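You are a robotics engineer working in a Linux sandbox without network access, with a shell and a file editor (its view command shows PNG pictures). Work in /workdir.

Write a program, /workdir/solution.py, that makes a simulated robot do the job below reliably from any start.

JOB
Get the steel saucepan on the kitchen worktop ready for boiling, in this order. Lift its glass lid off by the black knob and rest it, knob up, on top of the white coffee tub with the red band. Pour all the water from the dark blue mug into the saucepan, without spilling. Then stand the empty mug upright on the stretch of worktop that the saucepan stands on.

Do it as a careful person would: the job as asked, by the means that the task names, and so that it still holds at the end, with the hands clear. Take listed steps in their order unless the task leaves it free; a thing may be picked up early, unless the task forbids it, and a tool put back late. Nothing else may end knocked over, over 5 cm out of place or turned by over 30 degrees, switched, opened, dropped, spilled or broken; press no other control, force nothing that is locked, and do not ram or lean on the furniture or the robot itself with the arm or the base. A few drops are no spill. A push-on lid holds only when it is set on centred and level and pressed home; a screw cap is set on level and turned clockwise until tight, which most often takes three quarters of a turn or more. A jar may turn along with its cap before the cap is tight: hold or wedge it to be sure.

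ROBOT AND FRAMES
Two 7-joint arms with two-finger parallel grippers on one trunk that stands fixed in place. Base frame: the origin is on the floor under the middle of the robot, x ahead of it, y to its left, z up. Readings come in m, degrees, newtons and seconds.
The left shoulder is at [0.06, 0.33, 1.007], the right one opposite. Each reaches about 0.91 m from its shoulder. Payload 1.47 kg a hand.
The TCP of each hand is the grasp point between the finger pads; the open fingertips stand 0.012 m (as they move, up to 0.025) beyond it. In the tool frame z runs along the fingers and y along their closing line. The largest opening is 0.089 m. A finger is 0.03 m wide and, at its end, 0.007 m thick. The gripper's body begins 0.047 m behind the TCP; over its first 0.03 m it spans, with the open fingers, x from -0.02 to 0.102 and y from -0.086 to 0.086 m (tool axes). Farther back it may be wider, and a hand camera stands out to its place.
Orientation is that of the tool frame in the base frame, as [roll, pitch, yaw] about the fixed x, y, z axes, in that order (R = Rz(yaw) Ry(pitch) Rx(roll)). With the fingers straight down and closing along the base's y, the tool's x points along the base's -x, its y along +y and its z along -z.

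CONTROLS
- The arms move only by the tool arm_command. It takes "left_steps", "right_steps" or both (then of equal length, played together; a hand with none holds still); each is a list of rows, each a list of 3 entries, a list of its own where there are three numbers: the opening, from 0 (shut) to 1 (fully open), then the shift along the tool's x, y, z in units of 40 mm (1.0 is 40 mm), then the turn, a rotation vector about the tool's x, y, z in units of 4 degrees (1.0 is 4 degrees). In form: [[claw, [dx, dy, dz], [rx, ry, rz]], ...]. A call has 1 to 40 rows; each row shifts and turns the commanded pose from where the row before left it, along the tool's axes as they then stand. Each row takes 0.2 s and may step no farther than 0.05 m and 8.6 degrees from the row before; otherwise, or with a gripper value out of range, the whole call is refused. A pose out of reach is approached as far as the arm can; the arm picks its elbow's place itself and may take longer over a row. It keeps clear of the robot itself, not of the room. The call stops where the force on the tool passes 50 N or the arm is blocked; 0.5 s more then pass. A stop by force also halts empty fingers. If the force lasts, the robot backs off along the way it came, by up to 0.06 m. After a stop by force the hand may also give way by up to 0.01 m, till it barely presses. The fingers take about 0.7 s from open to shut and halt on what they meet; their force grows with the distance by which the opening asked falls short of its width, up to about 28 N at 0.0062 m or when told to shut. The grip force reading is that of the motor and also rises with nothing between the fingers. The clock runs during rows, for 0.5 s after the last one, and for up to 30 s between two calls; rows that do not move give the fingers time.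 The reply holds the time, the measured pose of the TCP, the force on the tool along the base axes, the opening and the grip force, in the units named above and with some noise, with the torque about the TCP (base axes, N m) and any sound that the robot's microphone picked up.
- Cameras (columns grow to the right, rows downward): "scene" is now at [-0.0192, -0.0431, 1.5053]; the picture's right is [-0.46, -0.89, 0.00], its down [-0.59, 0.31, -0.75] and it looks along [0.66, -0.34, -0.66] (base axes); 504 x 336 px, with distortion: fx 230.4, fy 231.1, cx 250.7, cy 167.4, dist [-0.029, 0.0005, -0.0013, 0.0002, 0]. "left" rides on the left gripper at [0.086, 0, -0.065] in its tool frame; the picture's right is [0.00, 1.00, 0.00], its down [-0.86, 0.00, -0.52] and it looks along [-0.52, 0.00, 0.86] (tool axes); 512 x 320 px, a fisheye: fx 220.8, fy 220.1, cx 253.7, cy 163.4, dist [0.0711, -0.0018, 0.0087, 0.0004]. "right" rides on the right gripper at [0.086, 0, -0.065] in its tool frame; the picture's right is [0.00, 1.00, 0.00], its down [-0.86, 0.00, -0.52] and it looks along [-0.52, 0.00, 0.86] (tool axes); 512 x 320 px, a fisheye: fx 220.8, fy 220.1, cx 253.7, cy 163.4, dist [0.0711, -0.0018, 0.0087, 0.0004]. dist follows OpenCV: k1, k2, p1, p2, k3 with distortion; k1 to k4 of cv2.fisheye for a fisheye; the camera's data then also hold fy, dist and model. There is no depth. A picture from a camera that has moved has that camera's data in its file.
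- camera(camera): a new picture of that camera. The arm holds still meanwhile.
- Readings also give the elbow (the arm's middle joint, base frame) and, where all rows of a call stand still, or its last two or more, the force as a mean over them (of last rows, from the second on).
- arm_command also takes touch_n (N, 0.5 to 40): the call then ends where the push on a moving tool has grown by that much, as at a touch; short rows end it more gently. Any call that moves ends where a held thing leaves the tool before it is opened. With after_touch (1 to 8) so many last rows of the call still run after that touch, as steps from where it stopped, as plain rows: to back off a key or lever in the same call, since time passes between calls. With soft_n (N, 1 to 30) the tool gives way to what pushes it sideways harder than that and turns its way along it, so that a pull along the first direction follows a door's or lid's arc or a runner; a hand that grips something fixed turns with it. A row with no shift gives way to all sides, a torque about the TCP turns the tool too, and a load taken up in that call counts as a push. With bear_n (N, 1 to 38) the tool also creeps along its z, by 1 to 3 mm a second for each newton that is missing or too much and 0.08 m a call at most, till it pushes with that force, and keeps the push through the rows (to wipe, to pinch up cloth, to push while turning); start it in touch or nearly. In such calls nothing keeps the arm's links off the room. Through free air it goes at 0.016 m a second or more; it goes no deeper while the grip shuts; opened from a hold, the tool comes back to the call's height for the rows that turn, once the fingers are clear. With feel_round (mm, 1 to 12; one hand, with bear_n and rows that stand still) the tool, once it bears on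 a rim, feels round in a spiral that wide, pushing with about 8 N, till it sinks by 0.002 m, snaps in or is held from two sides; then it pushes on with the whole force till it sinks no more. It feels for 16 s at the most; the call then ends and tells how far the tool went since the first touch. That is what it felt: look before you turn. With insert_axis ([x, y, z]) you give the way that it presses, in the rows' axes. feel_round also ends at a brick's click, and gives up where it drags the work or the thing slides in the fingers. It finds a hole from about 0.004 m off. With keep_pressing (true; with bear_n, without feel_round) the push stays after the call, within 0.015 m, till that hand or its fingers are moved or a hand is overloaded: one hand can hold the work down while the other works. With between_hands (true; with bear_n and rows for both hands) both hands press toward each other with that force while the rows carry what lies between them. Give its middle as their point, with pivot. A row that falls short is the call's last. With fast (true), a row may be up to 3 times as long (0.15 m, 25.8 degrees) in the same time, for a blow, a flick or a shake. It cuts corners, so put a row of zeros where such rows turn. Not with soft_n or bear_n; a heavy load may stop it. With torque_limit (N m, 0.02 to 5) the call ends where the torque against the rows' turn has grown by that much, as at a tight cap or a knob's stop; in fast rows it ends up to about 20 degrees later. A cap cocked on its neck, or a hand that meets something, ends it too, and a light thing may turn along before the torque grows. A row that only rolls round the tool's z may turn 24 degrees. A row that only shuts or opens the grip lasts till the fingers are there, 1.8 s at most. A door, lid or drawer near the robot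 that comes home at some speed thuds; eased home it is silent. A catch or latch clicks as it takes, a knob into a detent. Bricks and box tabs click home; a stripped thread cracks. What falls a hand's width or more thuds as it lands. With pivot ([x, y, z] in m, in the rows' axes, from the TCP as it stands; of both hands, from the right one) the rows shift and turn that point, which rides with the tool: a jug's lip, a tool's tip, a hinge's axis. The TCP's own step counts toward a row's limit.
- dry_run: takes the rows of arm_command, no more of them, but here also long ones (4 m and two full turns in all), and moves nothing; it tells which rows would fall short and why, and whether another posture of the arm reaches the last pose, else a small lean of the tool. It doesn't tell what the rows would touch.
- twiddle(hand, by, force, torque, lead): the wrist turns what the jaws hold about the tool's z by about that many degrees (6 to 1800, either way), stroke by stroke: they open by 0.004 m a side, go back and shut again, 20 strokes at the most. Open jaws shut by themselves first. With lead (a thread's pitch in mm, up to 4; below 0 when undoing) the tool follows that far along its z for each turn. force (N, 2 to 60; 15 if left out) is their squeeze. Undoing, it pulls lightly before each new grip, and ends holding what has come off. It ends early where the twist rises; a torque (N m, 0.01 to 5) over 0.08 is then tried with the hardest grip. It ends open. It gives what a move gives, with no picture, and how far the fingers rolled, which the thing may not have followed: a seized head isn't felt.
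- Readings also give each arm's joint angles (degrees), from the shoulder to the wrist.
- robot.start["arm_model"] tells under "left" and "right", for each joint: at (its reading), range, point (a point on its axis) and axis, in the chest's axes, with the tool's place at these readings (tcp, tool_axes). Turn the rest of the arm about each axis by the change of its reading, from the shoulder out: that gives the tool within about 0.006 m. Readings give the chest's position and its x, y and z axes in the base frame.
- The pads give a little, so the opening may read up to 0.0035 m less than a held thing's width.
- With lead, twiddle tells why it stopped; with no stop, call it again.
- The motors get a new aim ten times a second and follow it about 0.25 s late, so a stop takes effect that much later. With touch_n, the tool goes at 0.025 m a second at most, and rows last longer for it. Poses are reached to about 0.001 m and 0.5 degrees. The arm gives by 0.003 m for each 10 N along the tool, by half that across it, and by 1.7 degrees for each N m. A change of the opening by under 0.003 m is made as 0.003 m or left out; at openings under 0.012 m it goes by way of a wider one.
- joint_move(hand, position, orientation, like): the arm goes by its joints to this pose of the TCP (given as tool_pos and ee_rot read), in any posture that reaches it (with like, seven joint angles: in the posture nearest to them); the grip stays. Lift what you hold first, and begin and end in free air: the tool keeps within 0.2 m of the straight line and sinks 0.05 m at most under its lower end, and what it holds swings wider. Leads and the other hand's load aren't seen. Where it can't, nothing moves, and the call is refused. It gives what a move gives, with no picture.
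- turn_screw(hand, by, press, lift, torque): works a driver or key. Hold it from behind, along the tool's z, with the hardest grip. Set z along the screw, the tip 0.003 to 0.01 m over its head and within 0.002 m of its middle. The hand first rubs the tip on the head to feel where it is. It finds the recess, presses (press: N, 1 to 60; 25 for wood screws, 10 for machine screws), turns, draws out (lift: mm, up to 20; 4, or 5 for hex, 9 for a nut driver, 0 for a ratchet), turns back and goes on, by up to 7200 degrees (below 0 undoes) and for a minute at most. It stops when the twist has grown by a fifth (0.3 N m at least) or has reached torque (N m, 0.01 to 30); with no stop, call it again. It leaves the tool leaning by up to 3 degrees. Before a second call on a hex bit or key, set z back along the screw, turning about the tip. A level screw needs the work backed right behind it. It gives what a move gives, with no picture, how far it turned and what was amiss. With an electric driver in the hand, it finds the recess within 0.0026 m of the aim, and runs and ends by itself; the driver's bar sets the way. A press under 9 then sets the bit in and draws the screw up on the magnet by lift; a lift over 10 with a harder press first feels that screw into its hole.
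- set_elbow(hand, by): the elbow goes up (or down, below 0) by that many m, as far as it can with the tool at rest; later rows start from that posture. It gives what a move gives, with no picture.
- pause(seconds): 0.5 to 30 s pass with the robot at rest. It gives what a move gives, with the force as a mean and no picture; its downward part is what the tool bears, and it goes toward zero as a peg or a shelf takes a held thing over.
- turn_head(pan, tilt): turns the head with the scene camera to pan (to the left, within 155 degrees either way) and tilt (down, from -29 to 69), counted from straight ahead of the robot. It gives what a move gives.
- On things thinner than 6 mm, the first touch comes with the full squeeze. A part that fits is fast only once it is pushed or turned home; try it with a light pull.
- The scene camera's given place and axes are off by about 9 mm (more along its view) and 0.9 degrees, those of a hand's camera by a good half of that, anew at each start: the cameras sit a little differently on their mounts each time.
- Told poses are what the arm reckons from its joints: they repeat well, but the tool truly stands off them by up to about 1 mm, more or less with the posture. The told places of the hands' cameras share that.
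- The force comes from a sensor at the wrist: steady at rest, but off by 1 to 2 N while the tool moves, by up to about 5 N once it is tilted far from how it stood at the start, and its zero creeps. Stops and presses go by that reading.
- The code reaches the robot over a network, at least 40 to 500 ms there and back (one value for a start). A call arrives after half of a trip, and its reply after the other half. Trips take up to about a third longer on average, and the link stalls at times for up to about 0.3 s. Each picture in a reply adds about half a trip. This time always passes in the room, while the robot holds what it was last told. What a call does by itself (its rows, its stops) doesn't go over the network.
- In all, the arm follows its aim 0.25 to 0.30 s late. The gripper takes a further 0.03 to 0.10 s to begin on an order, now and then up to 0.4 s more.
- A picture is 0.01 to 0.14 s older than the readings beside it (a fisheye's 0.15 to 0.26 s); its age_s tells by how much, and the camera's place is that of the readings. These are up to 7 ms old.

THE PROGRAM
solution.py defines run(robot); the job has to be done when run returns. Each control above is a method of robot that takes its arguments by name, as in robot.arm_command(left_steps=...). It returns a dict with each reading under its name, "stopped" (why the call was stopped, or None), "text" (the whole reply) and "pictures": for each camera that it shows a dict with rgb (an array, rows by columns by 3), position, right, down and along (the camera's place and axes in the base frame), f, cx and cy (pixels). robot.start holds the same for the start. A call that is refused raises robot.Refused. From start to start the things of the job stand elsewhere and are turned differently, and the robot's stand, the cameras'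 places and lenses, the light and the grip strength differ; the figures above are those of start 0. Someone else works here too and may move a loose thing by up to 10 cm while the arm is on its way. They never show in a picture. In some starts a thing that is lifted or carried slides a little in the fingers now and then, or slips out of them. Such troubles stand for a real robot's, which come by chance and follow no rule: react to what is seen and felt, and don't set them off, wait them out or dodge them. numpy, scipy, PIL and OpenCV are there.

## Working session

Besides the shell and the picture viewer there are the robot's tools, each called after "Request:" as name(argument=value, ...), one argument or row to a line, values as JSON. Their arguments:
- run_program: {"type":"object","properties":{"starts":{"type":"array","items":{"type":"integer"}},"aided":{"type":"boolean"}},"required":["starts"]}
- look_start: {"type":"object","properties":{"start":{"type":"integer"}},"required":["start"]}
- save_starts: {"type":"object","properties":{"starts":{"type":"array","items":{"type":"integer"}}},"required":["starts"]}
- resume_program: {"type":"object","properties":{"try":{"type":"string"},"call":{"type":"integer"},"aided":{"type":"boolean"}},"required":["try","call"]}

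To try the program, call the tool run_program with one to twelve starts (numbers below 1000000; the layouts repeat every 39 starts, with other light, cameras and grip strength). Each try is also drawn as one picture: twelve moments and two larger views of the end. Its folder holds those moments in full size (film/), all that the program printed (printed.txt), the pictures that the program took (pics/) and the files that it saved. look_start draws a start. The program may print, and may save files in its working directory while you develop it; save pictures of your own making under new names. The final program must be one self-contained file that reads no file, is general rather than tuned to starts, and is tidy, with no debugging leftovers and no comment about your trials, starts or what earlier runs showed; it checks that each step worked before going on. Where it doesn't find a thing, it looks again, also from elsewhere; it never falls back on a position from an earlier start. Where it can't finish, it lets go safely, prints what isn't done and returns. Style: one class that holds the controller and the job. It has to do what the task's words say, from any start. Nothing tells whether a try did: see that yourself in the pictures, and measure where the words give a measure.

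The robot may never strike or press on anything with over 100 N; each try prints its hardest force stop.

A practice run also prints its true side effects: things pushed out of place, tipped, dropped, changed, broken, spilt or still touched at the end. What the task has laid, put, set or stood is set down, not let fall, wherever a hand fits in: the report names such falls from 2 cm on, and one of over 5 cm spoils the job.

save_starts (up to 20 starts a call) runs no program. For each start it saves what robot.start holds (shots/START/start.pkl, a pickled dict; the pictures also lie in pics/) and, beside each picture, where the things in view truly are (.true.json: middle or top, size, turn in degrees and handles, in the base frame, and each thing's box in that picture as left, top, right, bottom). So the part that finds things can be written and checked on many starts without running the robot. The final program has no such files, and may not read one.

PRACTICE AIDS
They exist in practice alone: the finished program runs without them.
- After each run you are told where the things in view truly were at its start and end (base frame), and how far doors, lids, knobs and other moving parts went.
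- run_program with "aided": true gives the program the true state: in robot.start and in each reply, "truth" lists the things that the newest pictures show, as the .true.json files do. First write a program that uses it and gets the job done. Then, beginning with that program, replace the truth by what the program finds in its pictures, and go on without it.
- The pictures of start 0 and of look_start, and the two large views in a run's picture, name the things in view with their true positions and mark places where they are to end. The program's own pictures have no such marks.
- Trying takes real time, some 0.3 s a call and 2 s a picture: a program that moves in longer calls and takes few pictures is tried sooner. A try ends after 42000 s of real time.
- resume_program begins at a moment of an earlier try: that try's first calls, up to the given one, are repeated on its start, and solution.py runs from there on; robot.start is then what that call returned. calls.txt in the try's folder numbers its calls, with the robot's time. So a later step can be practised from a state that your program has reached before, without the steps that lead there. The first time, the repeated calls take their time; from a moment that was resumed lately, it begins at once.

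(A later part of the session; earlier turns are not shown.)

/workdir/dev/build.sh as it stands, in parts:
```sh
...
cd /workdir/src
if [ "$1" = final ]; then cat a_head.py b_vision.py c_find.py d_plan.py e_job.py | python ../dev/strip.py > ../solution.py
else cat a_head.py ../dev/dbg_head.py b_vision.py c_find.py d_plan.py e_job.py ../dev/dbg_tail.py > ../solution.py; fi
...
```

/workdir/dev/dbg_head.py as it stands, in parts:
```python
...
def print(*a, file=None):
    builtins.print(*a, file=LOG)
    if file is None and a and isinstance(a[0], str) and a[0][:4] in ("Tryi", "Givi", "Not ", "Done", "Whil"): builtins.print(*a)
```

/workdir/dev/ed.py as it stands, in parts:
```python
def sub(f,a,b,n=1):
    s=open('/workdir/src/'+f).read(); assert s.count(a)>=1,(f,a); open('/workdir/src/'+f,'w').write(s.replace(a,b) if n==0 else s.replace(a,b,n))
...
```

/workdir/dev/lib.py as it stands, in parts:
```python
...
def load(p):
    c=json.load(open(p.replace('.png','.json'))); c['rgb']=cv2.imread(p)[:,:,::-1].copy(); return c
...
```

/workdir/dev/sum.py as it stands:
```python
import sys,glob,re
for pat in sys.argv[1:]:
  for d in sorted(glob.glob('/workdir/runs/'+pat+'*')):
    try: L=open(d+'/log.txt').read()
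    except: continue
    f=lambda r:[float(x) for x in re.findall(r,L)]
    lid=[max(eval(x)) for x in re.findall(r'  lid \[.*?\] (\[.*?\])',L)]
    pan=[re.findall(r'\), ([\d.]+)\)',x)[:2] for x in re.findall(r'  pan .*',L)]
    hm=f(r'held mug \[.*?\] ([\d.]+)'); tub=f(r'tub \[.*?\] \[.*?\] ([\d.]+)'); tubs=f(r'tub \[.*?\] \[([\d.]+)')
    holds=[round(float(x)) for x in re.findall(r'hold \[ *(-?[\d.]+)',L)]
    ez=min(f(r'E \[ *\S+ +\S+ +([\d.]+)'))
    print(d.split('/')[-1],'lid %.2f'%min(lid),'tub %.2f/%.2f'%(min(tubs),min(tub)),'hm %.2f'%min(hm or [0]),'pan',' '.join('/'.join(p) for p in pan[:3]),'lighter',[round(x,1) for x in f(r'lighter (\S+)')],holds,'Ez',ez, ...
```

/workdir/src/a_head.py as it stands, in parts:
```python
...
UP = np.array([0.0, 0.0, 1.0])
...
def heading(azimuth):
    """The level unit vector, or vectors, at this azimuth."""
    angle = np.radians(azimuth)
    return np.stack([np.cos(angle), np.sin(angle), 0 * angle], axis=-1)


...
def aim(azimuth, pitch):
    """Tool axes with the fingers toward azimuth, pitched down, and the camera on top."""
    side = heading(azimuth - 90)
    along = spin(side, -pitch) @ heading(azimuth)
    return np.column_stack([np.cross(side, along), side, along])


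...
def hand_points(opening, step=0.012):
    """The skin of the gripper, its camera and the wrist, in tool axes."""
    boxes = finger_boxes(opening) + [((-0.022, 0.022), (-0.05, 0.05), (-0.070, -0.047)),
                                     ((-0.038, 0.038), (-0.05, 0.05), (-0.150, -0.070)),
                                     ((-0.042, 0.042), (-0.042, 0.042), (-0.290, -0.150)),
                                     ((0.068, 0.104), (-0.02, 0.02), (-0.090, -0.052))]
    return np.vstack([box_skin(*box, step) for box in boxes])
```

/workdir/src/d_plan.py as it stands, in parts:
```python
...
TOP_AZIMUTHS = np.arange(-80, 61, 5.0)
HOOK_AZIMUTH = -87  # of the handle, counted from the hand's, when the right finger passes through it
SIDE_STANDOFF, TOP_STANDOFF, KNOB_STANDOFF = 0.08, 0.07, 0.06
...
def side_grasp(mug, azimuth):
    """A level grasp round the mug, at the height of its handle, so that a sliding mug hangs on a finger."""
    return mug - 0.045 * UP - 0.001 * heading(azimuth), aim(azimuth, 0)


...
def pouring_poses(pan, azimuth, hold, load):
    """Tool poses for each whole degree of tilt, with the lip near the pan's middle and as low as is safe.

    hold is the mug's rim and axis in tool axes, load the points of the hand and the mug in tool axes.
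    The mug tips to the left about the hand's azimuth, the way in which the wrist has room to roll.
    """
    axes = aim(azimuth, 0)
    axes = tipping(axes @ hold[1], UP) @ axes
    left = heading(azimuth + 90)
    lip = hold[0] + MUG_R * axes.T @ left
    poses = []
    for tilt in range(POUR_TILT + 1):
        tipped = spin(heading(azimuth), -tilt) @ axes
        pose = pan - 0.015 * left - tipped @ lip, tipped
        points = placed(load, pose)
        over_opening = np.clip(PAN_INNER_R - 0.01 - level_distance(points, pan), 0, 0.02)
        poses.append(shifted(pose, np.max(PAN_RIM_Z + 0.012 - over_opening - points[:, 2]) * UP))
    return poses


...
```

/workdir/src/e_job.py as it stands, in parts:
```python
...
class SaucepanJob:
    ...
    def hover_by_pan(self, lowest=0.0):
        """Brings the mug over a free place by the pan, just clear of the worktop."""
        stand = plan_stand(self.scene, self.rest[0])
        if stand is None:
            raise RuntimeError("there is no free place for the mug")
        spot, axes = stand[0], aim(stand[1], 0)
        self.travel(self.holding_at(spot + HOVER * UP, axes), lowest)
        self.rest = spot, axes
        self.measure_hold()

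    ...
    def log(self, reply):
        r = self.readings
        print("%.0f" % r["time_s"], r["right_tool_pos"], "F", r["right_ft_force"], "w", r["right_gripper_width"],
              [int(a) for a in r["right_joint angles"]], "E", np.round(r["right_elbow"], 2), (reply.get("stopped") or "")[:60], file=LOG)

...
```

```bash
cd /workdir && cat > /tmp/e.py <<'EOF'
exec(open('/workdir/dev/ed.py').read())
sub('d_plan.py','HOOK_AZIMUTH = -87','SIDE_PITCH = 4      # just enough for the hand to clear the worktop\nHOOK_AZIMUTH = -87')
sub('d_plan.py','return mug - 0.045 * UP - 0.001 * heading(azimuth), aim(azimuth, 0)','return mug - 0.044 * UP - 0.001 * heading(azimuth), aim(azimuth, SIDE_PITCH)')
sub('d_plan.py','    axes = aim(azimuth, 0)\n','    axes = aim(azimuth, SIDE_PITCH)\n')
sub('e_job.py','aim(stand[1], 0)','aim(stand[1], SIDE_PITCH)')
sub('a_head.py','''                                     ((-0.042, 0.042), (-0.042, 0.042), (-0.290, -0.150)),''','''                                     ((-0.054, 0.054), (-0.02, 0.02), (-0.150, -0.079)),
                                     ((-0.042, 0.042), (-0.042, 0.042), (-0.290, -0.150)),''')
EOF
python /tmp/e.py && dev/build.sh dev && cd dev && time python p3.py
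```

```text
1232 ../solution.py
0 164.0 turn -60.0->25.0 by 0.000 side -25.0 off -86 room 0.050 stand 0.188 d0.081 az -20.0 1.5
1 -112.0 side -25.0 off -87 room 0.050 stand 0.187 d0.083 az -20.0 0.1
2 146.0 turn -55.0->35.0 by 0.000 side -35.0 off -89 room 0.022 stand 0.173 d0.081 az -40.0 1.0
3 -43.0 turn 0.0->-70.0 by 0.000 side -25.0 off -88 room 0.050 stand 0.188 d0.087 az -20.0 1.1
4 30.0 turn 0.0->-20.0 by 0.050 turn 50.0->-70.0 by 0.000 side -25.0 off -85 room 0.050 stand 0.175 d0.074 az -30.0 1.9
5 -3.0 turn 40.0->-60.0 by 0.000 side -15.0 off -88 room 0.050 stand 0.179 d0.080 az -30.0 1.1
6 63.0 turn 20.0->-40.0 by 0.051 turn 45.0->-70.0 by 0.000 side -25.0 off -87 room 0.048 stand 0.175 d0.085 az -40.0 1.1
7 -110.0 side -25.0 off -85 room 0.049 stand 0.181 d0.075 az -30.0 0.1
8 -174.0 turn -35.0->25.0 by 0.000 side -25.0 off -89 room 0.050 stand 0.178 d0.083 az -30.0 1.2
9 -29.0 turn 15.0->-65.0 by 0.000 side -25.0 off -84 room 0.050 stand 0.176 d0.076 az -30.0 0.7
10 55.0 turn 60.0->-80.0 by 0.032 side 0.0 off -85 room 0.027 stand 0.186 d0.077 az -20.0 0.7
11 137.0 turn -60.0->40.0 by 0.000 side -35.0 off -88 room 0.022 stand 0.178 d0.082 az -30.0 1.0
12 -53.0 turn -10.0->-70.0 by 0.000 side -25.0 off -88 room 0.050 stand 0.185 d0.076 az -20.0 1.1
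13 -152.0 turn -15.0->25.0 by 0.000 side -25.0 off -87 room 0.050 stand 0.190 d0.089 az -20.0 1.4
14 -112.0 side -25.0 off -87 room 0.049 stand 0.189 d0.084 az -20.0 0.1
15 31.0 turn 60.0->-80.0 by 0.000 side -25.0 off -84 room 0.029 stand 0.178 d0.079 az -30.0 0.7
16 21.0 turn 55.0->-75.0 by 0.000 side -25.0 off -84 room 0.037 stand 0.190 d0.080 az -20.0 0.8
17 22.0 turn 5.0->-25.0 by 0.063 turn 35.0->-55.0 by 0.000 side -10.0 off -88 room 0.034 stand 0.173 d0.084 az -40.0 1.0
18 -174.0 turn -35.0->25.0 by 0.000 side -25.0 off -89 room 0.050 stand 0.174 d0.074 az -30.0 1.4
19 -26.0 turn 15.0->-70.0 by 0.000 side -25.0 off -86 room 0.050 stand 0.186 d0.079 az -20.0 1.1
20 -4.0 turn 40.0->-60.0 by 0.000 side -20.0 off -84 room 0.050 stand 0.176 d0.074 az -30.0 1.1
21 61.0 turn 25.0->-50.0 by 0.000 turn 25.0->-70.0 by 0.000 side -25.0 off -84 room 0.046 stand 0.177 d0.075 az -30.0 1.2
22 -24.0 turn 20.0->-65.0 by 0.000 side -25.0 off -84 room 0.050 stand 0.187 d0.077 az -20.0 1.0
23 60.0 turn -75.0->30.0 by 0.000 turn -50.0->30.0 by 0.000 side -25.0 off -90 room 0.033 stand 0.173 d0.101 az -40.0 1.3
24 -53.0 turn -10.0->-70.0 by 0.000 side -25.0 off -88 room 0.034 stand 0.175 d0.081 az -40.0 1.0
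25 -13.0 turn 30.0->-65.0 by 0.000 side -20.0 off -88 room 0.050 stand 0.178 d0.075 az -30.0 1.0
26 -95.0 side -10.0 off -85 room 0.034 stand 0.174 d0.086 az -40.0 0.1
27 -121.0 side -35.0 off -86 room 0.024 stand 0.177 d0.080 az -30.0 0.1
28 -158.0 turn -20.0->25.0 by 0.000 side -25.0 off -88 room 0.050 stand 0.183 d0.078 az -30.0 0.8
29 -140.0 side -50.0 off -90 room 0.042 stand 0.167 d0.065 az -50.0 0.0
30 161.0 turn -55.0->30.0 by 0.000 side -25.0 off -89 room 0.020 stand 0.174 d0.081 az -40.0 1.0
31 165.0 turn -45.0->35.0 by 0.000 side -25.0 off -90 room 0.031 stand 0.175 d0.074 az -30.0 1.2
32 -144.0 side -50.0 off -94 room 0.050 stand 0.178 d0.082 az -30.0 0.1
33 52.0 turn 15.0->-35.0 by 0.000 turn 40.0->-75.0 by 0.000 side -25.0 off -88 room 0.026 stand 0.191 d0.092 az -20.0 1.3
34 166.0 turn -50.0->25.0 by 0.000 side -30.0 off -89 room 0.033 stand 0.187 d0.082 az -20.0 1.0
35 44.0 turn 60.0->-80.0 by 0.000 side -10.0 off -86 room 0.030 stand 0.188 d0.081 az -20.0 0.7
36 128.0 turn -50.0->60.0 by 0.076 side -35.0 off -87 room 0.050 stand 0.187 d0.077 az -20.0 0.9
37 138.0 turn -65.0->45.0 by 0.054 side -25.0 off -87 room 0.037 stand 0.178 d0.074 az -30.0 1.0
38 -39.0 turn 5.0->-65.0 by 0.000 side -25.0 off -84 room 0.050 stand 0.188 d0.080 az -20.0 1.0
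13 93 [-0.257  0.002] 0.119 NO PLAN 
31
real	1m3.047s
user	1m2.354s
sys	0m0.206s
```

```bash
cd /workdir && ls dev/k*.py && cat dev/k.py && sed -n 1,60p dev/k2.py; python - <<'EOF'
import pickle
s=pickle.load(open('/workdir/shots/0/start.pkl','rb'))
for j in s['arm_model']['right']['joints'] if 'joints' in s['arm_model']['right'] else s['arm_model']['right']: print(j)
EOF
```

```text
dev/k.py
dev/k1.py
dev/k2.py
import sys,re,pickle,glob
sys.path.insert(0,'/workdir/dev')
from lib import *
st=pickle.load(open('/workdir/shots/16/start.pkl','rb')) if glob.glob('/workdir/shots/16/start.pkl') else pickle.load(open(glob.glob('/workdir/shots/*/start.pkl')[0],'rb'))
K=Kin(st,'right')
def info(q):
    p,R,P,A=K.fk(np.radians(q)); S,E,W=P[1],P[3],P[5]
    n=(W-S)/np.linalg.norm(W-S); up=np.array([0,0,1.])-n*n[2]; up/=np.linalg.norm(up); right=np.cross(n,up)
    e=E-S; return p,E,W,np.degrees(np.arctan2(e@right,e@up))
if __name__=='__main__':
    print(np.degrees(K.lim).round())
    for l in open(glob.glob('/workdir/runs/'+sys.argv[1]+'*')[0]+'/log.txt'):
        m=re.match(r'(\d+) \[.*w [\d.]+ (\[.*?\])(.*)',l)
        if m:
            q=eval(m[2]); p,E,W,s=info(q); print(m[1],p.round(2),'E',E.round(2),'W',W.round(2),'sw %.0f'%s,q,m[3][30:60])
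exec(open('/workdir/dev/t.py').read())
sys.path.insert(0,'/workdir/dev')
import lib
st=pickle.load(open('/workdir/shots/16/start.pkl','rb')); K=lib.Kin(st,'right')
rng=np.random.default_rng(0)
def info(q):
    p,R,P,A=K.fk(q); S,E,W=P[1],P[3],P[5]
    n=(W-S)/np.linalg.norm(W-S); up=np.array([0,0,1.])-n*n[2]; up/=np.linalg.norm(up); right=np.cross(n,up)
    e=E-S; return E,np.degrees(np.arctan2(e@right,e@up))
pan=np.array([0.509,-0.311,0.993])
for az in (-45,-20,0):
    p=pan+0.13*heading(az+90); p[2]=0.99; R=aim(az,10); sols=[]
    for i in range(150):
        q,e=K.ik(p,R,rng.uniform(K.lim[:,0],K.lim[:,1]))
        if e<1e-3:
            E,s=info(q)
            if E[2]>1.05: sols.append((round(s),np.degrees(q).round().astype(int).tolist(),E.round(2)))
    print('az',az,p)
    seen_=set()
    for s in sorted(sols,key=lambda s:s[0]):
        k=(s[0]//20,s[1][5]>0)
        if k not in seen_: seen_.add(k); print('  ',s)
at
range
point
axis
slides
tcp
tool_axes
```

Request:
run_program(
  starts=[73,35,203,51,98,23,4,32],
)

```text
start 73: the program ran to its end; ended at 248 s after 116 calls; force stops 0; side effects: none; picture: runs/036_start73/film.png
truly, at the start (base frame, m): saucepan lid middle [0.509, -0.311, 1.008], turned -135.0 degrees; coffee tub middle [0.776, -0.198, 1.004], turned -135.0 degrees; mug middle [0.652, -0.079, 0.959], turned 166.0 degrees; saucepan middle [0.459, -0.361, 0.951], turned -135.0 degrees; left kitchen worktop top [0.715, -0.371, 0.91], turned -135.0 degrees; striped dish towel middle [0.593, -0.397, 1.379], its own corners [[0.585, -0.381, 1.164], [0.586, -0.437, 1.18], [0.524, -0.379, 1.581], [0.644, -0.375, 1.492]], 14% lying open
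truly, at the end (base frame, m): saucepan lid middle [0.777, -0.198, 1.126], turned -132.0 degrees; coffee tub middle [0.776, -0.198, 1.004], turned -135.0 degrees; mug middle [0.599, -0.181, 0.959], turned -120.0 degrees; saucepan middle [0.46, -0.361, 0.951], turned -135.0 degrees; left kitchen worktop top [0.715, -0.371, 0.91], turned -135.0 degrees; lid middle [0.776, -0.198, 1.096], turned -135.0 degrees; striped dish towel middle [0.593, -0.397, 1.379], its own corners [[0.585, -0.381, 1.164], [0.586, -0.437, 1.18], [0.524, -0.379, 1.581], [0.644, -0.375, 1.492]], 14% lying open; plastic cup middle [0.778, -0.014, 0.965], turned -135.0 degrees
Trying again: the lid slipped out of the fingers
Trying again: the lid slipped out of the fingers
Done.

start 35: the program ran to its end; ended at 168 s after 77 calls; force stops 0; side effects: none; picture: runs/036_start35/film.png
truly, at the start (base frame, m): saucepan lid middle [0.509, -0.382, 1.008], turned -135.0 degrees; coffee tub middle [0.784, -0.276, 1.004], turned -124.0 degrees; mug middle [0.615, -0.19, 0.959], turned 44.0 degrees; saucepan middle [0.459, -0.432, 0.951], turned -135.0 degrees; left kitchen worktop top [0.715, -0.442, 0.91], turned -135.0 degrees
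truly, at the end (base frame, m): saucepan lid middle [0.785, -0.274, 1.126], turned -135.0 degrees; coffee tub middle [0.783, -0.276, 1.004], turned -124.0 degrees; mug middle [0.584, -0.25, 0.959], turned -115.0 degrees; saucepan middle [0.459, -0.432, 0.951], turned -135.0 degrees; left kitchen worktop top [0.715, -0.442, 0.91], turned -135.0 degrees; lid middle [0.783, -0.276, 1.096], turned -124.0 degrees; plastic cup middle [0.778, -0.085, 0.965], turned -135.0 degrees; striped dish towel middle [0.593, -0.467, 1.379], its own corners [[0.585, -0.451, 1.164], [0.586, -0.508, 1.18], [0.524, -0.45, 1.581], [0.644, -0.446, 1.492]], 14% lying open
Done.

start 203: the program ran to its end; ended at 172 s after 78 calls; force stops 0; side effects: none; picture: runs/036_start203/film.png
truly, at the start (base frame, m): saucepan lid middle [0.509, -0.311, 1.008], turned -135.0 degrees; coffee tub middle [0.753, -0.237, 1.004], turned -135.0 degrees; mug middle [0.616, -0.113, 0.959], turned -174.0 degrees; saucepan middle [0.459, -0.361, 0.951], turned -135.0 degrees; left kitchen worktop top [0.715, -0.372, 0.91], turned -135.0 degrees; striped dish towel middle [0.593, -0.397, 1.379], its own corners [[0.585, -0.381, 1.164], [0.586, -0.437, 1.18], [0.524, -0.379, 1.581], [0.643, -0.375, 1.492]], 14% lying open
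truly, at the end (base frame, m): saucepan lid middle [0.76, -0.233, 1.126], turned -135.0 degrees; coffee tub middle [0.753, -0.237, 1.004], turned -135.0 degrees; mug middle [0.593, -0.18, 0.959], turned -114.0 degrees; saucepan middle [0.459, -0.361, 0.951], turned -135.0 degrees; left kitchen worktop top [0.715, -0.372, 0.91], turned -135.0 degrees; lid middle [0.753, -0.237, 1.096], turned -135.0 degrees; striped dish towel middle [0.593, -0.397, 1.379], its own corners [[0.585, -0.381, 1.164], [0.586, -0.437, 1.18], [0.524, -0.379, 1.581], [0.643, -0.375, 1.492]], 14% lying open; plastic cup middle [0.778, -0.014, 0.965], turned -135.0 degrees
Done.

start 51: the program ran to its end; ended at 169 s after 76 calls; force stops 0; side effects: none; picture: runs/036_start51/film.png
truly, at the start (base frame, m): saucepan lid middle [0.545, -0.346, 1.008], turned -135.0 degrees; coffee tub middle [0.788, -0.272, 1.004], turned -135.0 degrees; mug middle [0.641, -0.154, 0.959], turned -53.0 degrees; saucepan middle [0.495, -0.396, 0.951], turned -135.0 degrees; left kitchen worktop top [0.75, -0.407, 0.91], turned -135.0 degrees; striped dish towel middle [0.629, -0.432, 1.379], its own corners [[0.62, -0.416, 1.164], [0.622, -0.473, 1.18], [0.559, -0.415, 1.581], [0.679, -0.41, 1.492]], 14% lying open
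truly, at the end (base frame, m): saucepan lid middle [0.79, -0.272, 1.126], turned -133.0 degrees; coffee tub middle [0.789, -0.272, 1.004], turned -135.0 degrees; mug middle [0.634, -0.208, 0.959], turned -108.0 degrees; saucepan middle [0.495, -0.396, 0.951], turned -135.0 degrees; left kitchen worktop top [0.75, -0.407, 0.91], turned -135.0 degrees; lid middle [0.789, -0.272, 1.096], turned -135.0 degrees; striped dish towel middle [0.629, -0.432, 1.379], its own corners [[0.62, -0.416, 1.164], [0.622, -0.473, 1.18], [0.559, -0.415, 1.581], [0.679, -0.41, 1.492]], 14% lying open; plastic cup middle [0.813, -0.049, 0.965], turned -135.0 degrees
Done.

start 98: the program ran to its end; ended at 180 s after 78 calls; force stops 0; side effects: none; picture: runs/036_start98/film.png
truly, at the start (base frame, m): saucepan lid middle [0.545, -0.276, 1.008], turned -135.0 degrees; coffee tub middle [0.824, -0.158, 1.004], turned -132.0 degrees; mug middle [0.681, -0.074, 0.959], turned -4.0 degrees; saucepan middle [0.495, -0.326, 0.951], turned -135.0 degrees; left kitchen worktop top [0.75, -0.336, 0.91], turned -135.0 degrees; striped dish towel middle [0.629, -0.361, 1.379], its own corners [[0.62, -0.345, 1.164], [0.622, -0.402, 1.18], [0.559, -0.344, 1.581], [0.679, -0.34, 1.492]], 14% lying open; lid middle [0.824, -0.158, 1.096], turned -132.0 degrees; plastic cup middle [0.813, 0.021, 0.965], turned -135.0 degrees
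truly, at the end (base frame, m): saucepan lid middle [0.823, -0.16, 1.126], turned -135.0 degrees; coffee tub middle [0.824, -0.158, 1.004], turned -132.0 degrees; mug middle [0.622, -0.142, 0.959], turned -118.0 degrees; saucepan middle [0.494, -0.326, 0.951], turned -135.0 degrees; left kitchen worktop top [0.75, -0.336, 0.91], turned -135.0 degrees; striped dish towel middle [0.629, -0.361, 1.379], its own corners [[0.62, -0.345, 1.164], [0.622, -0.402, 1.18], [0.559, -0.344, 1.581], [0.679, -0.34, 1.492]], 14% lying open; lid middle [0.824, -0.158, 1.096], turned -132.0 degrees; plastic cup middle [0.813, 0.021, 0.965], turned -135.0 degrees
Done.

start 23: the program ran to its end; ended at 196 s after 93 calls; force stops 0; side effects: none; picture: runs/036_start23/film.png
truly, at the start (base frame, m): saucepan lid middle [0.544, -0.347, 1.008], turned -135.0 degrees; coffee tub middle [0.788, -0.272, 1.004], turned -135.0 degrees; mug middle [0.681, -0.175, 0.959], turned 60.0 degrees; saucepan middle [0.494, -0.397, 0.951], turned -135.0 degrees; left kitchen worktop top [0.75, -0.407, 0.91], turned -135.0 degrees
truly, at the end (base frame, m): saucepan lid middle [0.794, -0.273, 1.126], turned -132.0 degrees; coffee tub middle [0.789, -0.271, 1.004], turned -134.0 degrees; mug middle [0.628, -0.216, 0.959], turned -115.0 degrees; saucepan middle [0.494, -0.396, 0.951], turned -135.0 degrees; left kitchen worktop top [0.75, -0.407, 0.91], turned -135.0 degrees; lid middle [0.789, -0.271, 1.096], turned -134.0 degrees; plastic cup middle [0.813, -0.049, 0.965], turned -135.0 degrees; striped dish towel middle [0.629, -0.432, 1.379], its own corners [[0.62, -0.416, 1.164], [0.622, -0.473, 1.18], [0.559, -0.415, 1.581], [0.679, -0.41, 1.492]],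 14% lying open
Done.

start 4: the program ran to its end; ended at 191 s after 92 calls; force stops 0; side effects: none; picture: runs/036_start4/film.png
truly, at the start (base frame, m): saucepan lid middle [0.509, -0.311, 1.008], turned -135.0 degrees; coffee tub middle [0.753, -0.237, 1.004], turned -135.0 degrees; mug middle [0.672, -0.119, 0.959], turned 30.0 degrees; saucepan middle [0.459, -0.361, 0.951], turned -135.0 degrees; left kitchen worktop top [0.715, -0.371, 0.91], turned -135.0 degrees; striped dish towel middle [0.593, -0.397, 1.379], its own corners [[0.585, -0.381, 1.164], [0.586, -0.437, 1.18], [0.524, -0.379, 1.581], [0.644, -0.375, 1.492]], 14% lying open; plastic cup middle [0.778, -0.014, 0.965], turned -135.0 degrees; lid middle [0.753, -0.237, 1.096], turned -135.0 degrees
truly, at the end (base frame, m): saucepan lid middle [0.753, -0.238, 1.126], turned -135.0 degrees; coffee tub middle [0.753, -0.237, 1.004], turned -135.0 degrees; mug middle [0.59, -0.174, 0.959], turned -116.0 degrees; saucepan middle [0.459, -0.361, 0.951], turned -135.0 degrees; left kitchen worktop top [0.715, -0.371, 0.91], turned -135.0 degrees; lid middle [0.753, -0.237, 1.096], turned -135.0 degrees; striped dish towel middle [0.593, -0.397, 1.379], its own corners [[0.585, -0.381, 1.164], [0.586, -0.437, 1.18], [0.524, -0.379, 1.581], [0.644, -0.375, 1.492]], 14% lying open; plastic cup middle [0.778, -0.014, 0.965], turned -135.0 degrees
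Done.

start 32: the program ran to its end; ended at 155 s after 63 calls; force stops 0; side effects: none; picture: runs/036_start32/film.png
truly, at the start (base frame, m): saucepan lid middle [0.545, -0.276, 1.008], turned -135.0 degrees; coffee tub middle [0.765, -0.216, 1.004], turned -27.0 degrees; mug middle [0.644, -0.057, 0.959], turned -144.0 degrees; saucepan middle [0.495, -0.326, 0.951], turned -135.0 degrees; left kitchen worktop top [0.75, -0.336, 0.91], turned -135.0 degrees; striped dish towel middle [0.629, -0.361, 1.379], its own corners [[0.62, -0.345, 1.164], [0.622, -0.402, 1.18], [0.559, -0.344, 1.581], [0.679, -0.34, 1.492]], 14% lying open
truly, at the end (base frame, m): saucepan lid middle [0.768, -0.214, 1.126], turned -135.0 degrees; coffee tub middle [0.765, -0.217, 1.004], turned -27.0 degrees; mug middle [0.621, -0.142, 0.959], turned -136.0 degrees; saucepan middle [0.495, -0.326, 0.951], turned -135.0 degrees; left kitchen worktop top [0.75, -0.336, 0.91], turned -135.0 degrees; lid middle [0.765, -0.217, 1.096], turned -27.0 degrees; striped dish towel middle [0.629, -0.361, 1.379], its own corners [[0.62, -0.345, 1.164], [0.622, -0.402, 1.18], [0.559, -0.344, 1.581], [0.679, -0.34, 1.492]], 14% lying open; plastic cup middle [0.813, 0.021, 0.965], turned -135.0 degrees
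Done.
```

```bash
cd /workdir && python dev/sum.py 036; cat > dev/jm.py <<'EOF'
import sys,glob,re,numpy as np
for d in sorted(glob.glob('/workdir/runs/'+sys.argv[1]+'*')):
    Q=[];
    for l in open(d+'/log.txt'):
        m=re.match(r'(\d+) \[.*w [\d.]+ (\[.*?\])',l)
        if m: Q.append(eval(m[2]))
    Q=np.array(Q)[3:]
    print(d.split('/')[-1],'min',Q.min(0),'max',Q.max(0))
EOF
python dev/jm.py 036; python -c "
import pickle
s=pickle.load(open('/workdir/shots/0/start.pkl','rb'))
print(s['arm_model']['right']['range'])"; grep -n -E "hold|Trying|lid off|LOOK" runs/036_start73/log.txt | head -80
```

```text
036_start203 lid 0.71 tub 0.53/0.71 hm 0.89 pan 0.79/0.58 0.8/0.59 0.86/0.75 lighter [1.6] [-1, -1, 44, 44, 40, 40, 36] Ez 1.15 ['-25.0 -89.0'] ['-35.0, 25.0']
036_start23 lid 0.75 tub 0.52/0.68 hm 0.81 pan 0.85/0.62 0.83/0.61 0.86/0.61 lighter [1.8] [-1, -4, 43, 36, 37, 36, 37] Ez 1.15 ['-20.0 -84.0'] ['15.0, -35.0', '50.0, -75.0']
036_start32 lid 0.76 tub 0.48/0.64 hm 0.84 pan 0.8/0.63 0.98/0.63 lighter [1.7] [-1, -2, 43, 42, 40, 43, 40] Ez 0.98 ['-50.0 -94.0'] []
036_start35 lid 0.71 tub 0.48/0.59 hm 0.80 pan 0.85/0.54 0.85/0.57 0.77/0.56 lighter [2.0] [-2, -2, 44, 44, 44, 44, 44] Ez 1.15 ['-10.0 -84.0'] ['60.0, -80.0']
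036_start4 lid 0.75 tub 0.57/0.61 hm 0.88 pan 0.85/0.63 0.82/0.63 0.85/0.63 lighter [1.7] [-2, -1, 44, 44, 44, 44, 44] Ez 1.15 ['-25.0 -85.0'] ['0.0, -20.0', '50.0, -70.0']
036_start51 lid 0.80 tub 0.59/0.60 hm 0.86 pan 0.9/0.71 0.93/0.63 1.04/0.68 lighter [1.7] [-3, -2, 42, 42, 36, 36, 36] Ez 1.15 ['-25.0 -87.0'] ['-10.0, -70.0']
036_start73 lid 0.71 tub 0.56/0.63 hm 0.88 pan 0.75/0.74 0.74/0.74 0.79/0.49 lighter [1.2] [-1, -1, -3, 44, 44, 44, 44, 44] Ez 1.14 ['-25.0 -89.0'] ['-50.0, 30.0']
036_start98 lid 0.78 tub 0.32/0.57 hm 0.84 pan 0.86/0.61 0.84/0.59 0.82/0.72 lighter [1.7] [-1, 0, 43, 44, 37, 37, 37] Ez 1.11 ['-15.0 -87.0'] ['40.0, -60.0']
036_start203 min [ -75  -70  -21   83 -166   -8  -15] max [ 32  31 119 167  -2  90 144]
036_start23 min [ -32  -70  -21   58 -166  -13  -73] max [ 50  38  59 163  48  96 152]
036_start32 min [-102  -98  -21   72  -79  -81  -15] max [ 15  23 116 163   8  75 109]
036_start35 min [ -38  -70  -21   74 -168  -11  -89] max [ 30  27  64 169  50  99 162]
036_start4 min [ -52  -70  -23   43 -164   -7  -61] max [ 43  46  73 168  40 103 144]
036_start51 min [ -33  -70  -21   63 -169  -13  -14] max [ 29  37  59 163  -2 103 153]
036_start73 min [ -69  -72  -24   67 -165   -8  -20] max [ 35  41 115 168   5  94 144]
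036_start98 min [-130  -70  -21   50 -168   -8  -60] max [ 38  26 133 161  58  91 151]
[[-175.0, 175.0], [-116.0, 118.0], [-175.0, 175.0], [-3.0, 181.0], [-175.0, 175.0], [-95.0, 178.0], [-175.0, 175.0]]
11:lid off [-0.2667 -0.112  -0.1189] [0. 0. 1.]
13:LOOK 0 take t=23
19:LOOK 1 check_between_fingers t=28
22:LOOK 2 measure_hold t=33
24:hold [-0.9495  0.1714 11.3461] 1.5123151533230828
26:Trying again: the lid slipped out of the fingers
30:LOOK 3 seek t=46
32:LOOK 4 seek t=49
34:LOOK 5 seek t=52
37:LOOK 6 lid_step t=52
40:lid off [-0.2666 -0.1109 -0.1187] [ 0.0117 -0.0118  0.9999]
42:LOOK 7 take t=57
48:LOOK 8 check_between_fingers t=63
51:Trying again: the lid slipped out of the fingers
56:LOOK 9 seek t=79
58:LOOK 10 seek t=82
60:LOOK 11 seek t=85
63:LOOK 12 lid_step t=85
66:lid off [-0.2668 -0.1111 -0.1188] [ 0.0168 -0.0093  0.9998]
68:LOOK 13 take t=91
74:LOOK 14 check_between_fingers t=96
77:LOOK 15 measure_hold t=101
79:hold [-0.9065  0.1686 12.3119] 1.5912393588352527
81:LOOK 16 carry_lid t=106
85:LOOK 17 measure_hold t=112
87:hold [-2.7395  0.4726 11.8851] 2.0294289410221746
92:LOOK 18 look_at_tub t=124
98:lid off [ 0.0004  0.0002 -0.0012] [0. 0. 1.]
100:LOOK 19 look_down_on_mug t=127
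108:LOOK 20 take t=132
113:LOOK 21 check_between_fingers t=138
123:LOOK 22 look_down_on_mug t=165
130:LOOK 23 take t=169
135:LOOK 24 check_between_fingers t=175
138:LOOK 25 measure_hold t=180
140:hold [43.9721  0.2648 -0.7705] 0.3252351562235206
142:LOOK 26 measure_hold t=184
144:hold [43.7149  0.4361 -0.3109] 0.3894165411806477
147:LOOK 27 measure_hold t=197
149:hold [43.8684  0.3577 -0.6167] 20.98251190030307
154:LOOK 28 measure_hold t=209
156:hold [43.6721  0.5458 -0.5291] 113.92698395790573
159:LOOK 29 measure_hold t=226
161:hold [43.818   0.2654 -0.9509] 0.3035613460803254
167:LOOK 30 look_down_on_mug t=241
171:LOOK 31 look_at_tub t=244
177:lid off [ 0.0006  0.0002 -0.0019] [0. 0. 1.]
```

View /workdir/runs/036_start203/film.png

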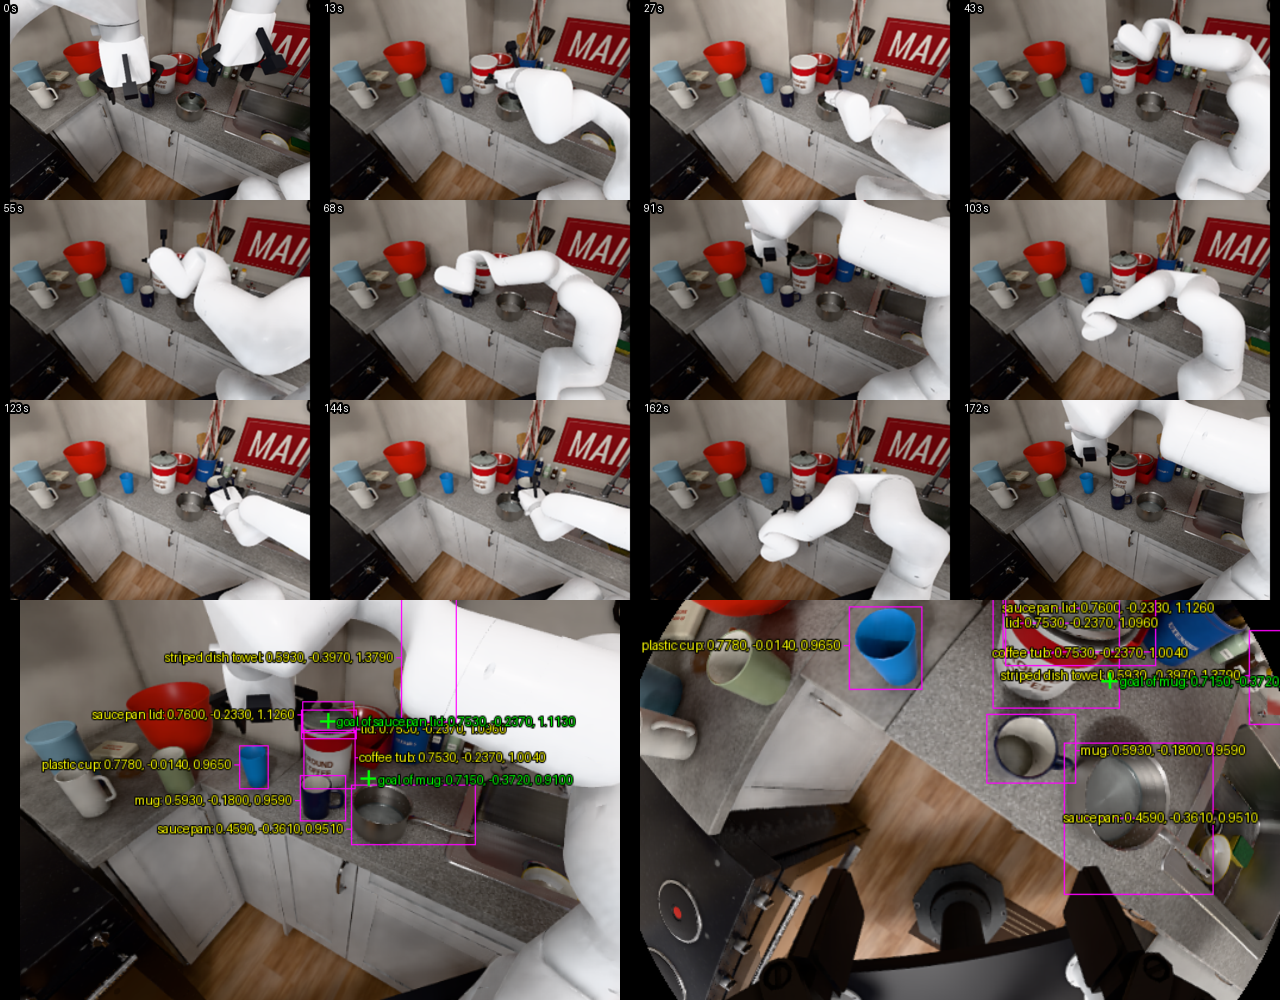

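```bash
cd /workdir && grep -n -E "  pan|see pan" runs/036_start73/log.txt runs/036_start203/log.txt runs/036_start98/log.txt runs/036_start51/log.txt; echo; grep -E "^[0-9]+ \[|LOOK|side" runs/036_start32/log.txt | cut -c1-150 | tail -42; echo; grep -E "^[0-9]+ \[|LOOK|side" runs/036_start51/log.txt | cut -c1-150 | tail -32
```

```text
runs/036_start73/log.txt:104:  pan [(array([ 0.5121, -0.3016]), 0.75), (array([ 0.5321, -0.2436]), 0.74), (array([ 0.3841, -0.3556]), 0.7)]
runs/036_start73/log.txt:105:see pan [ 0.5121 -0.3016  0.993 ]
runs/036_start73/log.txt:126:  pan [(array([ 0.5121, -0.3016]), 0.74), (array([ 0.5321, -0.2436]), 0.74), (array([ 0.4421, -0.3376]), 0.69)]
runs/036_start73/log.txt:127:see pan [ 0.5121 -0.3016  0.993 ]
runs/036_start73/log.txt:150:  pan [(array([ 0.5081, -0.3156]), 0.79), (array([ 0.4781, -0.3516]), 0.49), (array([ 0.5681, -0.1876]), 0.48)]
runs/036_start73/log.txt:151:see pan [ 0.5081 -0.3156  0.993 ]
runs/036_start203/log.txt:49:  pan [(array([ 0.5165, -0.3001]), 0.79), (array([ 0.3965, -0.4401]), 0.58), (array([ 0.4725, -0.2901]), 0.57)]
runs/036_start203/log.txt:50:see pan [ 0.5165 -0.3001  0.993 ]
runs/036_start203/log.txt:71:  pan [(array([ 0.5165, -0.3001]), 0.8), (array([ 0.3905, -0.3481]), 0.59), (array([ 0.4725, -0.2921]), 0.59)]
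runs/036_start203/log.txt:72:see pan [ 0.5165 -0.3001  0.993 ]
runs/036_start203/log.txt:94:  pan [(array([ 0.5065, -0.3101]), 0.86), (array([ 0.5165, -0.3121]), 0.75), (array([ 0.5965, -0.3581]), 0.62)]
runs/036_start203/log.txt:95:see pan [ 0.5065 -0.3101  0.993 ]
runs/036_start98/log.txt:49:  pan [(array([ 0.5465, -0.2743]), 0.86), (array([ 0.5565, -0.2163]), 0.61), (array([ 0.5525, -0.2243]), 0.6)]
runs/036_start98/log.txt:50:see pan [ 0.5465 -0.2743  0.993 ]
runs/036_start98/log.txt:71:  pan [(array([ 0.5465, -0.2763]), 0.84), (array([ 0.5565, -0.2163]), 0.59), (array([ 0.5505, -0.2243]), 0.58)]
runs/036_start98/log.txt:72:see pan [ 0.5465 -0.2763  0.993 ]
runs/036_start98/log.txt:94:  pan [(array([ 0.5405, -0.2803]), 0.82), (array([ 0.5505, -0.2843]), 0.72), (array([ 0.6465, -0.3043]), 0.56)]
runs/036_start98/log.txt:95:see pan [ 0.5405 -0.2803  0.993 ]
runs/036_start51/log.txt:49:  pan [(array([ 0.5474, -0.3382]), 0.9), (array([ 0.4154, -0.3842]), 0.71), (array([ 0.5414, -0.3042]), 0.61)]
runs/036_start51/log.txt:50:see pan [ 0.5474 -0.3382  0.993 ]
runs/036_start51/log.txt:69:  pan [(array([ 0.5474, -0.3382]), 0.93), (array([ 0.5394, -0.3122]), 0.63), (array([ 0.5414, -0.3042]), 0.63)]
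runs/036_start51/log.txt:70:see pan [ 0.5474 -0.3382  0.993 ]
runs/036_start51/log.txt:92:  pan [(array([ 0.5414, -0.3482]), 1.04), (array([ 0.6214, -0.4042]), 0.68), (array([ 0.6234, -0.3942]), 0.68)]
runs/036_start51/log.txt:93:see pan [ 0.5414 -0.3482  0.993 ]

30 [0.5365, -0.2742, 1.0369] F [0.1, 0.1, -0.4] w 0.0668 [-36, -32, 44, 156, -9, -8, 34] E [-0.02 -0.22  1.27] 
LOOK 1 check_between_fingers t=30
36 [0.5365, -0.274, 1.0664] F [0.3, -0.4, -2.3] w 0.0348 [-30, -33, 37, 154, -8, -2, 32] E [-0.03 -0.24  1.27] 
LOOK 2 measure_hold t=36
40 [0.538, -0.2745, 1.1466] F [-0.1, -0.1, -1.7] w 0.0348 [-21, -36, 27, 144, -7, 11, 26] E [-0.06 -0.26  1.27] 
LOOK 3 carry_lid t=40
47 [0.7594, -0.2143, 1.177] F [0.2, -0.3, -2.0] w 0.0348 [-37, 23, 62, 88, -73, 41, 65] E [ 0.2  -0.38  1.26] 
LOOK 4 measure_hold t=47
50 [0.7595, -0.2147, 1.1716] F [0.5, 0.0, -2.1] w 0.0348 [-38, 22, 61, 91, -77, 36, 72] E [ 0.2  -0.38  1.27] 
52 [0.7592, -0.2139, 1.1583] F [0.3, -0.4, -1.6] w 0.0348 [-37, 22, 60, 93, -79, 35, 74] E [ 0.2  -0.38  1.27] stopped in row 6 (right hand): the forc
58 [0.7086, -0.2053, 1.1875] F [0.6, 0.3, -0.2] w 0.0665 [-48, 9, 68, 99, -60, 34, 63] E [ 0.14 -0.35  1.29] 
60 [0.5943, -0.1687, 1.1908] F [0.5, 0.1, -0.2] w 0.0883 [-40, -29, 53, 123, -31, 20, 61] E [-0.   -0.22  1.28] 
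LOOK 5 look_at_tub t=60
64 [0.6265, -0.0383, 1.1804] F [0.0, -0.4, 0.0] w 0.0883 [-98, -25, 116, 75, 0, 65, 41] E [ 0.13 -0.19  1.26] 
LOOK 6 look_down_on_mug t=64
side -50.0 -94.0
70 [0.6095, 0.0136, 0.9629] F [0.5, -0.4, -0.2] w 0.0883 [-89, -79, 106, 72, -14, 71, 100] E [ 0.11 -0.04  1.04] 
LOOK 7 take t=70
72 [0.6171, 0.0052, 0.9666] F [0.1, -0.1, 0.0] w 0.0883 [-89, -79, 105, 74, -15, 68, 101] E [ 0.1  -0.04  1.05] 
76 [0.6581, -0.0454, 0.9657] F [0.0, -0.2, -0.3] w 0.0883 [-92, -79, 104, 79, -15, 60, 101] E [ 0.12 -0.04  1.05] 
LOOK 8 check_between_fingers t=76
82 [0.6586, -0.0451, 0.9958] F [-0.2, -0.1, -4.8] w 0.0804 [-92, -76, 103, 79, -16, 61, 99] E [ 0.12 -0.05  1.06] 
LOOK 9 measure_hold t=82
87 [0.6556, -0.1142, 0.9958] F [-0.1, 0.0, -4.3] w 0.0804 [-79, -80, 88, 123, -28, -2, 109] E [ 0.06 -0.04  1.06] 
LOOK 10 measure_hold t=87
100 [0.4921, -0.3715, 1.0931] F [0.1, -0.6, -4.8] w 0.0788 [-102, -73, 60, 163, -37, -81, 61] E [ 0.16 -0.07  1.11] 
101 [0.4923, -0.3716, 1.0945] F [0.5, -0.4, -4.1] w 0.0788 [-102, -73, 60, 163, -37, -80, 61] E [ 0.16 -0.07  1.11] 
LOOK 11 measure_hold t=101
105 [0.5329, -0.3433, 1.0706] F [0.3, -0.5, -4.5] w 0.0788 [-98, -78, 69, 160, -27, -71, 65] E [ 0.15 -0.06  1.08] 
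113 [0.536, -0.3128, 1.0897] F [0.1, -0.4, -2.9] w 0.0785 [-94, -98, 67, 160, -23, -65, -8] E [ 0.13 -0.04  0.98] 
LOOK 12 measure_hold t=113
123 [0.5333, -0.3354, 1.0695] F [0.3, 0.1, -2.6] w 0.0785 [-84, -45, 72, 163, -15, -61, 46] E [ 0.09 -0.13  1.22] 
131 [0.6371, -0.1244, 0.9942] F [0.5, -0.5, -2.9] w 0.0788 [-75, -76, 92, 122, 5, 13, 75] E [ 0.04 -0.04  1.07] 
LOOK 13 measure_hold t=131
136 [0.6373, -0.1243, 0.9798] F [0.3, 0.0, -2.6] w 0.0788 [-75, -80, 93, 122, 6, 12, 79] E [ 0.04 -0.04  1.06] 
138 [0.6372, -0.1252, 0.9686] F [0.1, -0.4, -2.3] w 0.0788 [-76, -81, 94, 122, 7, 12, 80] E [ 0.04 -0.04  1.05] stopped in row 4 (right hand): the for
144 [0.5687, -0.086, 0.9639] F [0.2, -0.1, 0.2] w 0.0888 [-61, -91, 94, 127, 8, 20, 86] E [-0.03 -0.05  1.  ] 
147 [0.6045, -0.1154, 1.1802] F [0.3, 0.1, 0.3] w 0.0888 [-73, -21, 87, 92, 2, 58, 34] E [ 0.08 -0.21  1.28] 
LOOK 14 look_down_on_mug t=147
151 [0.5945, -0.1709, 1.191] F [0.4, -0.3, -0.3] w 0.0888 [-51, -39, 61, 125, 0, 16, 38] E [-0.01 -0.17  1.25] 
LOOK 15 look_at_tub t=151
155 [0.5097, -0.0597, 1.2396] F [0.3, -0.2, -0.3] w 0.0888 [-50, -19, 73, 85, 1, 75, 35] E [ 0.04 -0.23  1.29] 

77 [0.6312, -0.1386, 0.9971] F [0.4, -0.2, -4.7] w 0.0813 [9, 35, 35, 75, -56, 94, 118] E [ 0.26 -0.27  1.22] 
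78 [0.6307, -0.1387, 0.9892] F [-0.3, 0.1, -3.6] w 0.0813 [9, 35, 35, 76, -56, 93, 118] E [ 0.26 -0.27  1.22] stopped in row 4 (right hand): the force
83 [0.6153, -0.0967, 1.0427] F [0.1, -0.2, -0.5] w 0.0887 [18, 37, 34, 63, -56, 103, 115] E [ 0.25 -0.24  1.21] 
87 [0.5097, -0.0606, 1.2402] F [0.0, -0.4, -0.4] w 0.0887 [-3, -3, 41, 84, -19, 78, 49] E [ 0.08 -0.3   1.3 ] 
89 [0.5972, -0.1295, 1.1798] F [-0.1, -0.1, -0.3] w 0.0887 [-8, 0, 36, 94, -25, 61, 50] E [ 0.1  -0.31  1.3 ] 
LOOK 9 look_down_on_mug t=89
side -25.0 -87.0
93 [0.5583, -0.1029, 0.9635] F [0.0, -0.6, -0.5] w 0.0887 [0, 23, 52, 130, -110, 92, 141] E [ 0.21 -0.29  1.26] 
LOOK 10 take t=93
95 [0.5721, -0.1105, 0.9626] F [0.2, -0.2, -0.5] w 0.0887 [-1, 23, 51, 129, -112, 90, 141] E [ 0.21 -0.29  1.26] 
99 [0.631, -0.138, 0.9634] F [-0.1, -0.4, -0.3] w 0.0887 [-4, 26, 46, 123, -119, 85, 138] E [ 0.23 -0.31  1.25] 
LOOK 11 check_between_fingers t=99
104 [0.6318, -0.1379, 0.9929] F [-0.4, 0.1, -5.3] w 0.0805 [-6, 22, 47, 123, -117, 81, 136] E [ 0.21 -0.31  1.26] 
LOOK 12 measure_hold t=104
108 [0.6416, -0.188, 0.9956] F [-0.6, -0.3, -5.3] w 0.0805 [-11, 20, 47, 124, -115, 79, 135] E [ 0.2  -0.32  1.27] 
LOOK 13 measure_hold t=108
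119 [0.4791, -0.4306, 1.0922] F [-0.2, -0.2, -5.3] w 0.0813 [-3, -41, -10, 156, -169, 21, 142] E [-0.1  -0.33  1.26] 
LOOK 14 measure_hold t=119
123 [0.5264, -0.4108, 1.0731] F [-0.3, -0.2, -4.7] w 0.0813 [1, -29, -10, 152, -160, 29, 139] E [-0.04 -0.34  1.29] 
130 [0.5337, -0.3804, 1.0916] F [-0.3, -0.3, -3.3] w 0.0813 [-22, -30, 22, 153, -152, 36, 56] E [-0.03 -0.27  1.28] 
LOOK 15 measure_hold t=130
140 [0.5279, -0.4022, 1.072] F [-0.2, -0.7, -3.2] w 0.0813 [7, -30, -14, 152, -160, 30, 153] E [-0.04 -0.36  1.29] 
148 [0.6424, -0.1886, 1.0021] F [0.0, -0.9, -3.7] w 0.0813 [19, 9, 9, 128, -120, 59, 145] E [ 0.15 -0.29  1.29] 
LOOK 16 measure_hold t=148
152 [0.643, -0.1881, 0.9837] F [-0.1, -0.7, -3.5] w 0.0813 [19, 11, 9, 128, -121, 61, 147] E [ 0.16 -0.28  1.28] 
154 [0.6428, -0.1875, 0.9707] F [-0.2, -0.1, -1.7] w 0.0813 [19, 13, 9, 128, -123, 62, 149] E [ 0.17 -0.28  1.28] stopped in row 4 (right hand): the f
159 [0.5652, -0.1602, 0.9655] F [-0.2, -0.6, -0.8] w 0.0887 [25, 7, 14, 139, -115, 71, 148] E [ 0.13 -0.28  1.29] 
162 [0.6068, -0.1784, 1.1798] F [-0.2, -0.2, -0.3] w 0.0887 [23, -3, 0, 98, -24, 58, 46] E [ 0.09 -0.32  1.3 ] 
LOOK 17 look_down_on_mug t=162
165 [0.6158, -0.2247, 1.1907] F [-0.1, -1.1, -0.9] w 0.0887 [13, -14, 2, 120, -67, 30, 78] E [ 0.04 -0.33  1.3 ] 
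LOOK 18 look_at_tub t=165
169 [0.5091, -0.0608, 1.2401] F [-0.3, -0.4, -0.7] w 0.0887 [29, -3, 11, 84, -22, 78, 50] E [ 0.09 -0.3   1.3 ] 
```

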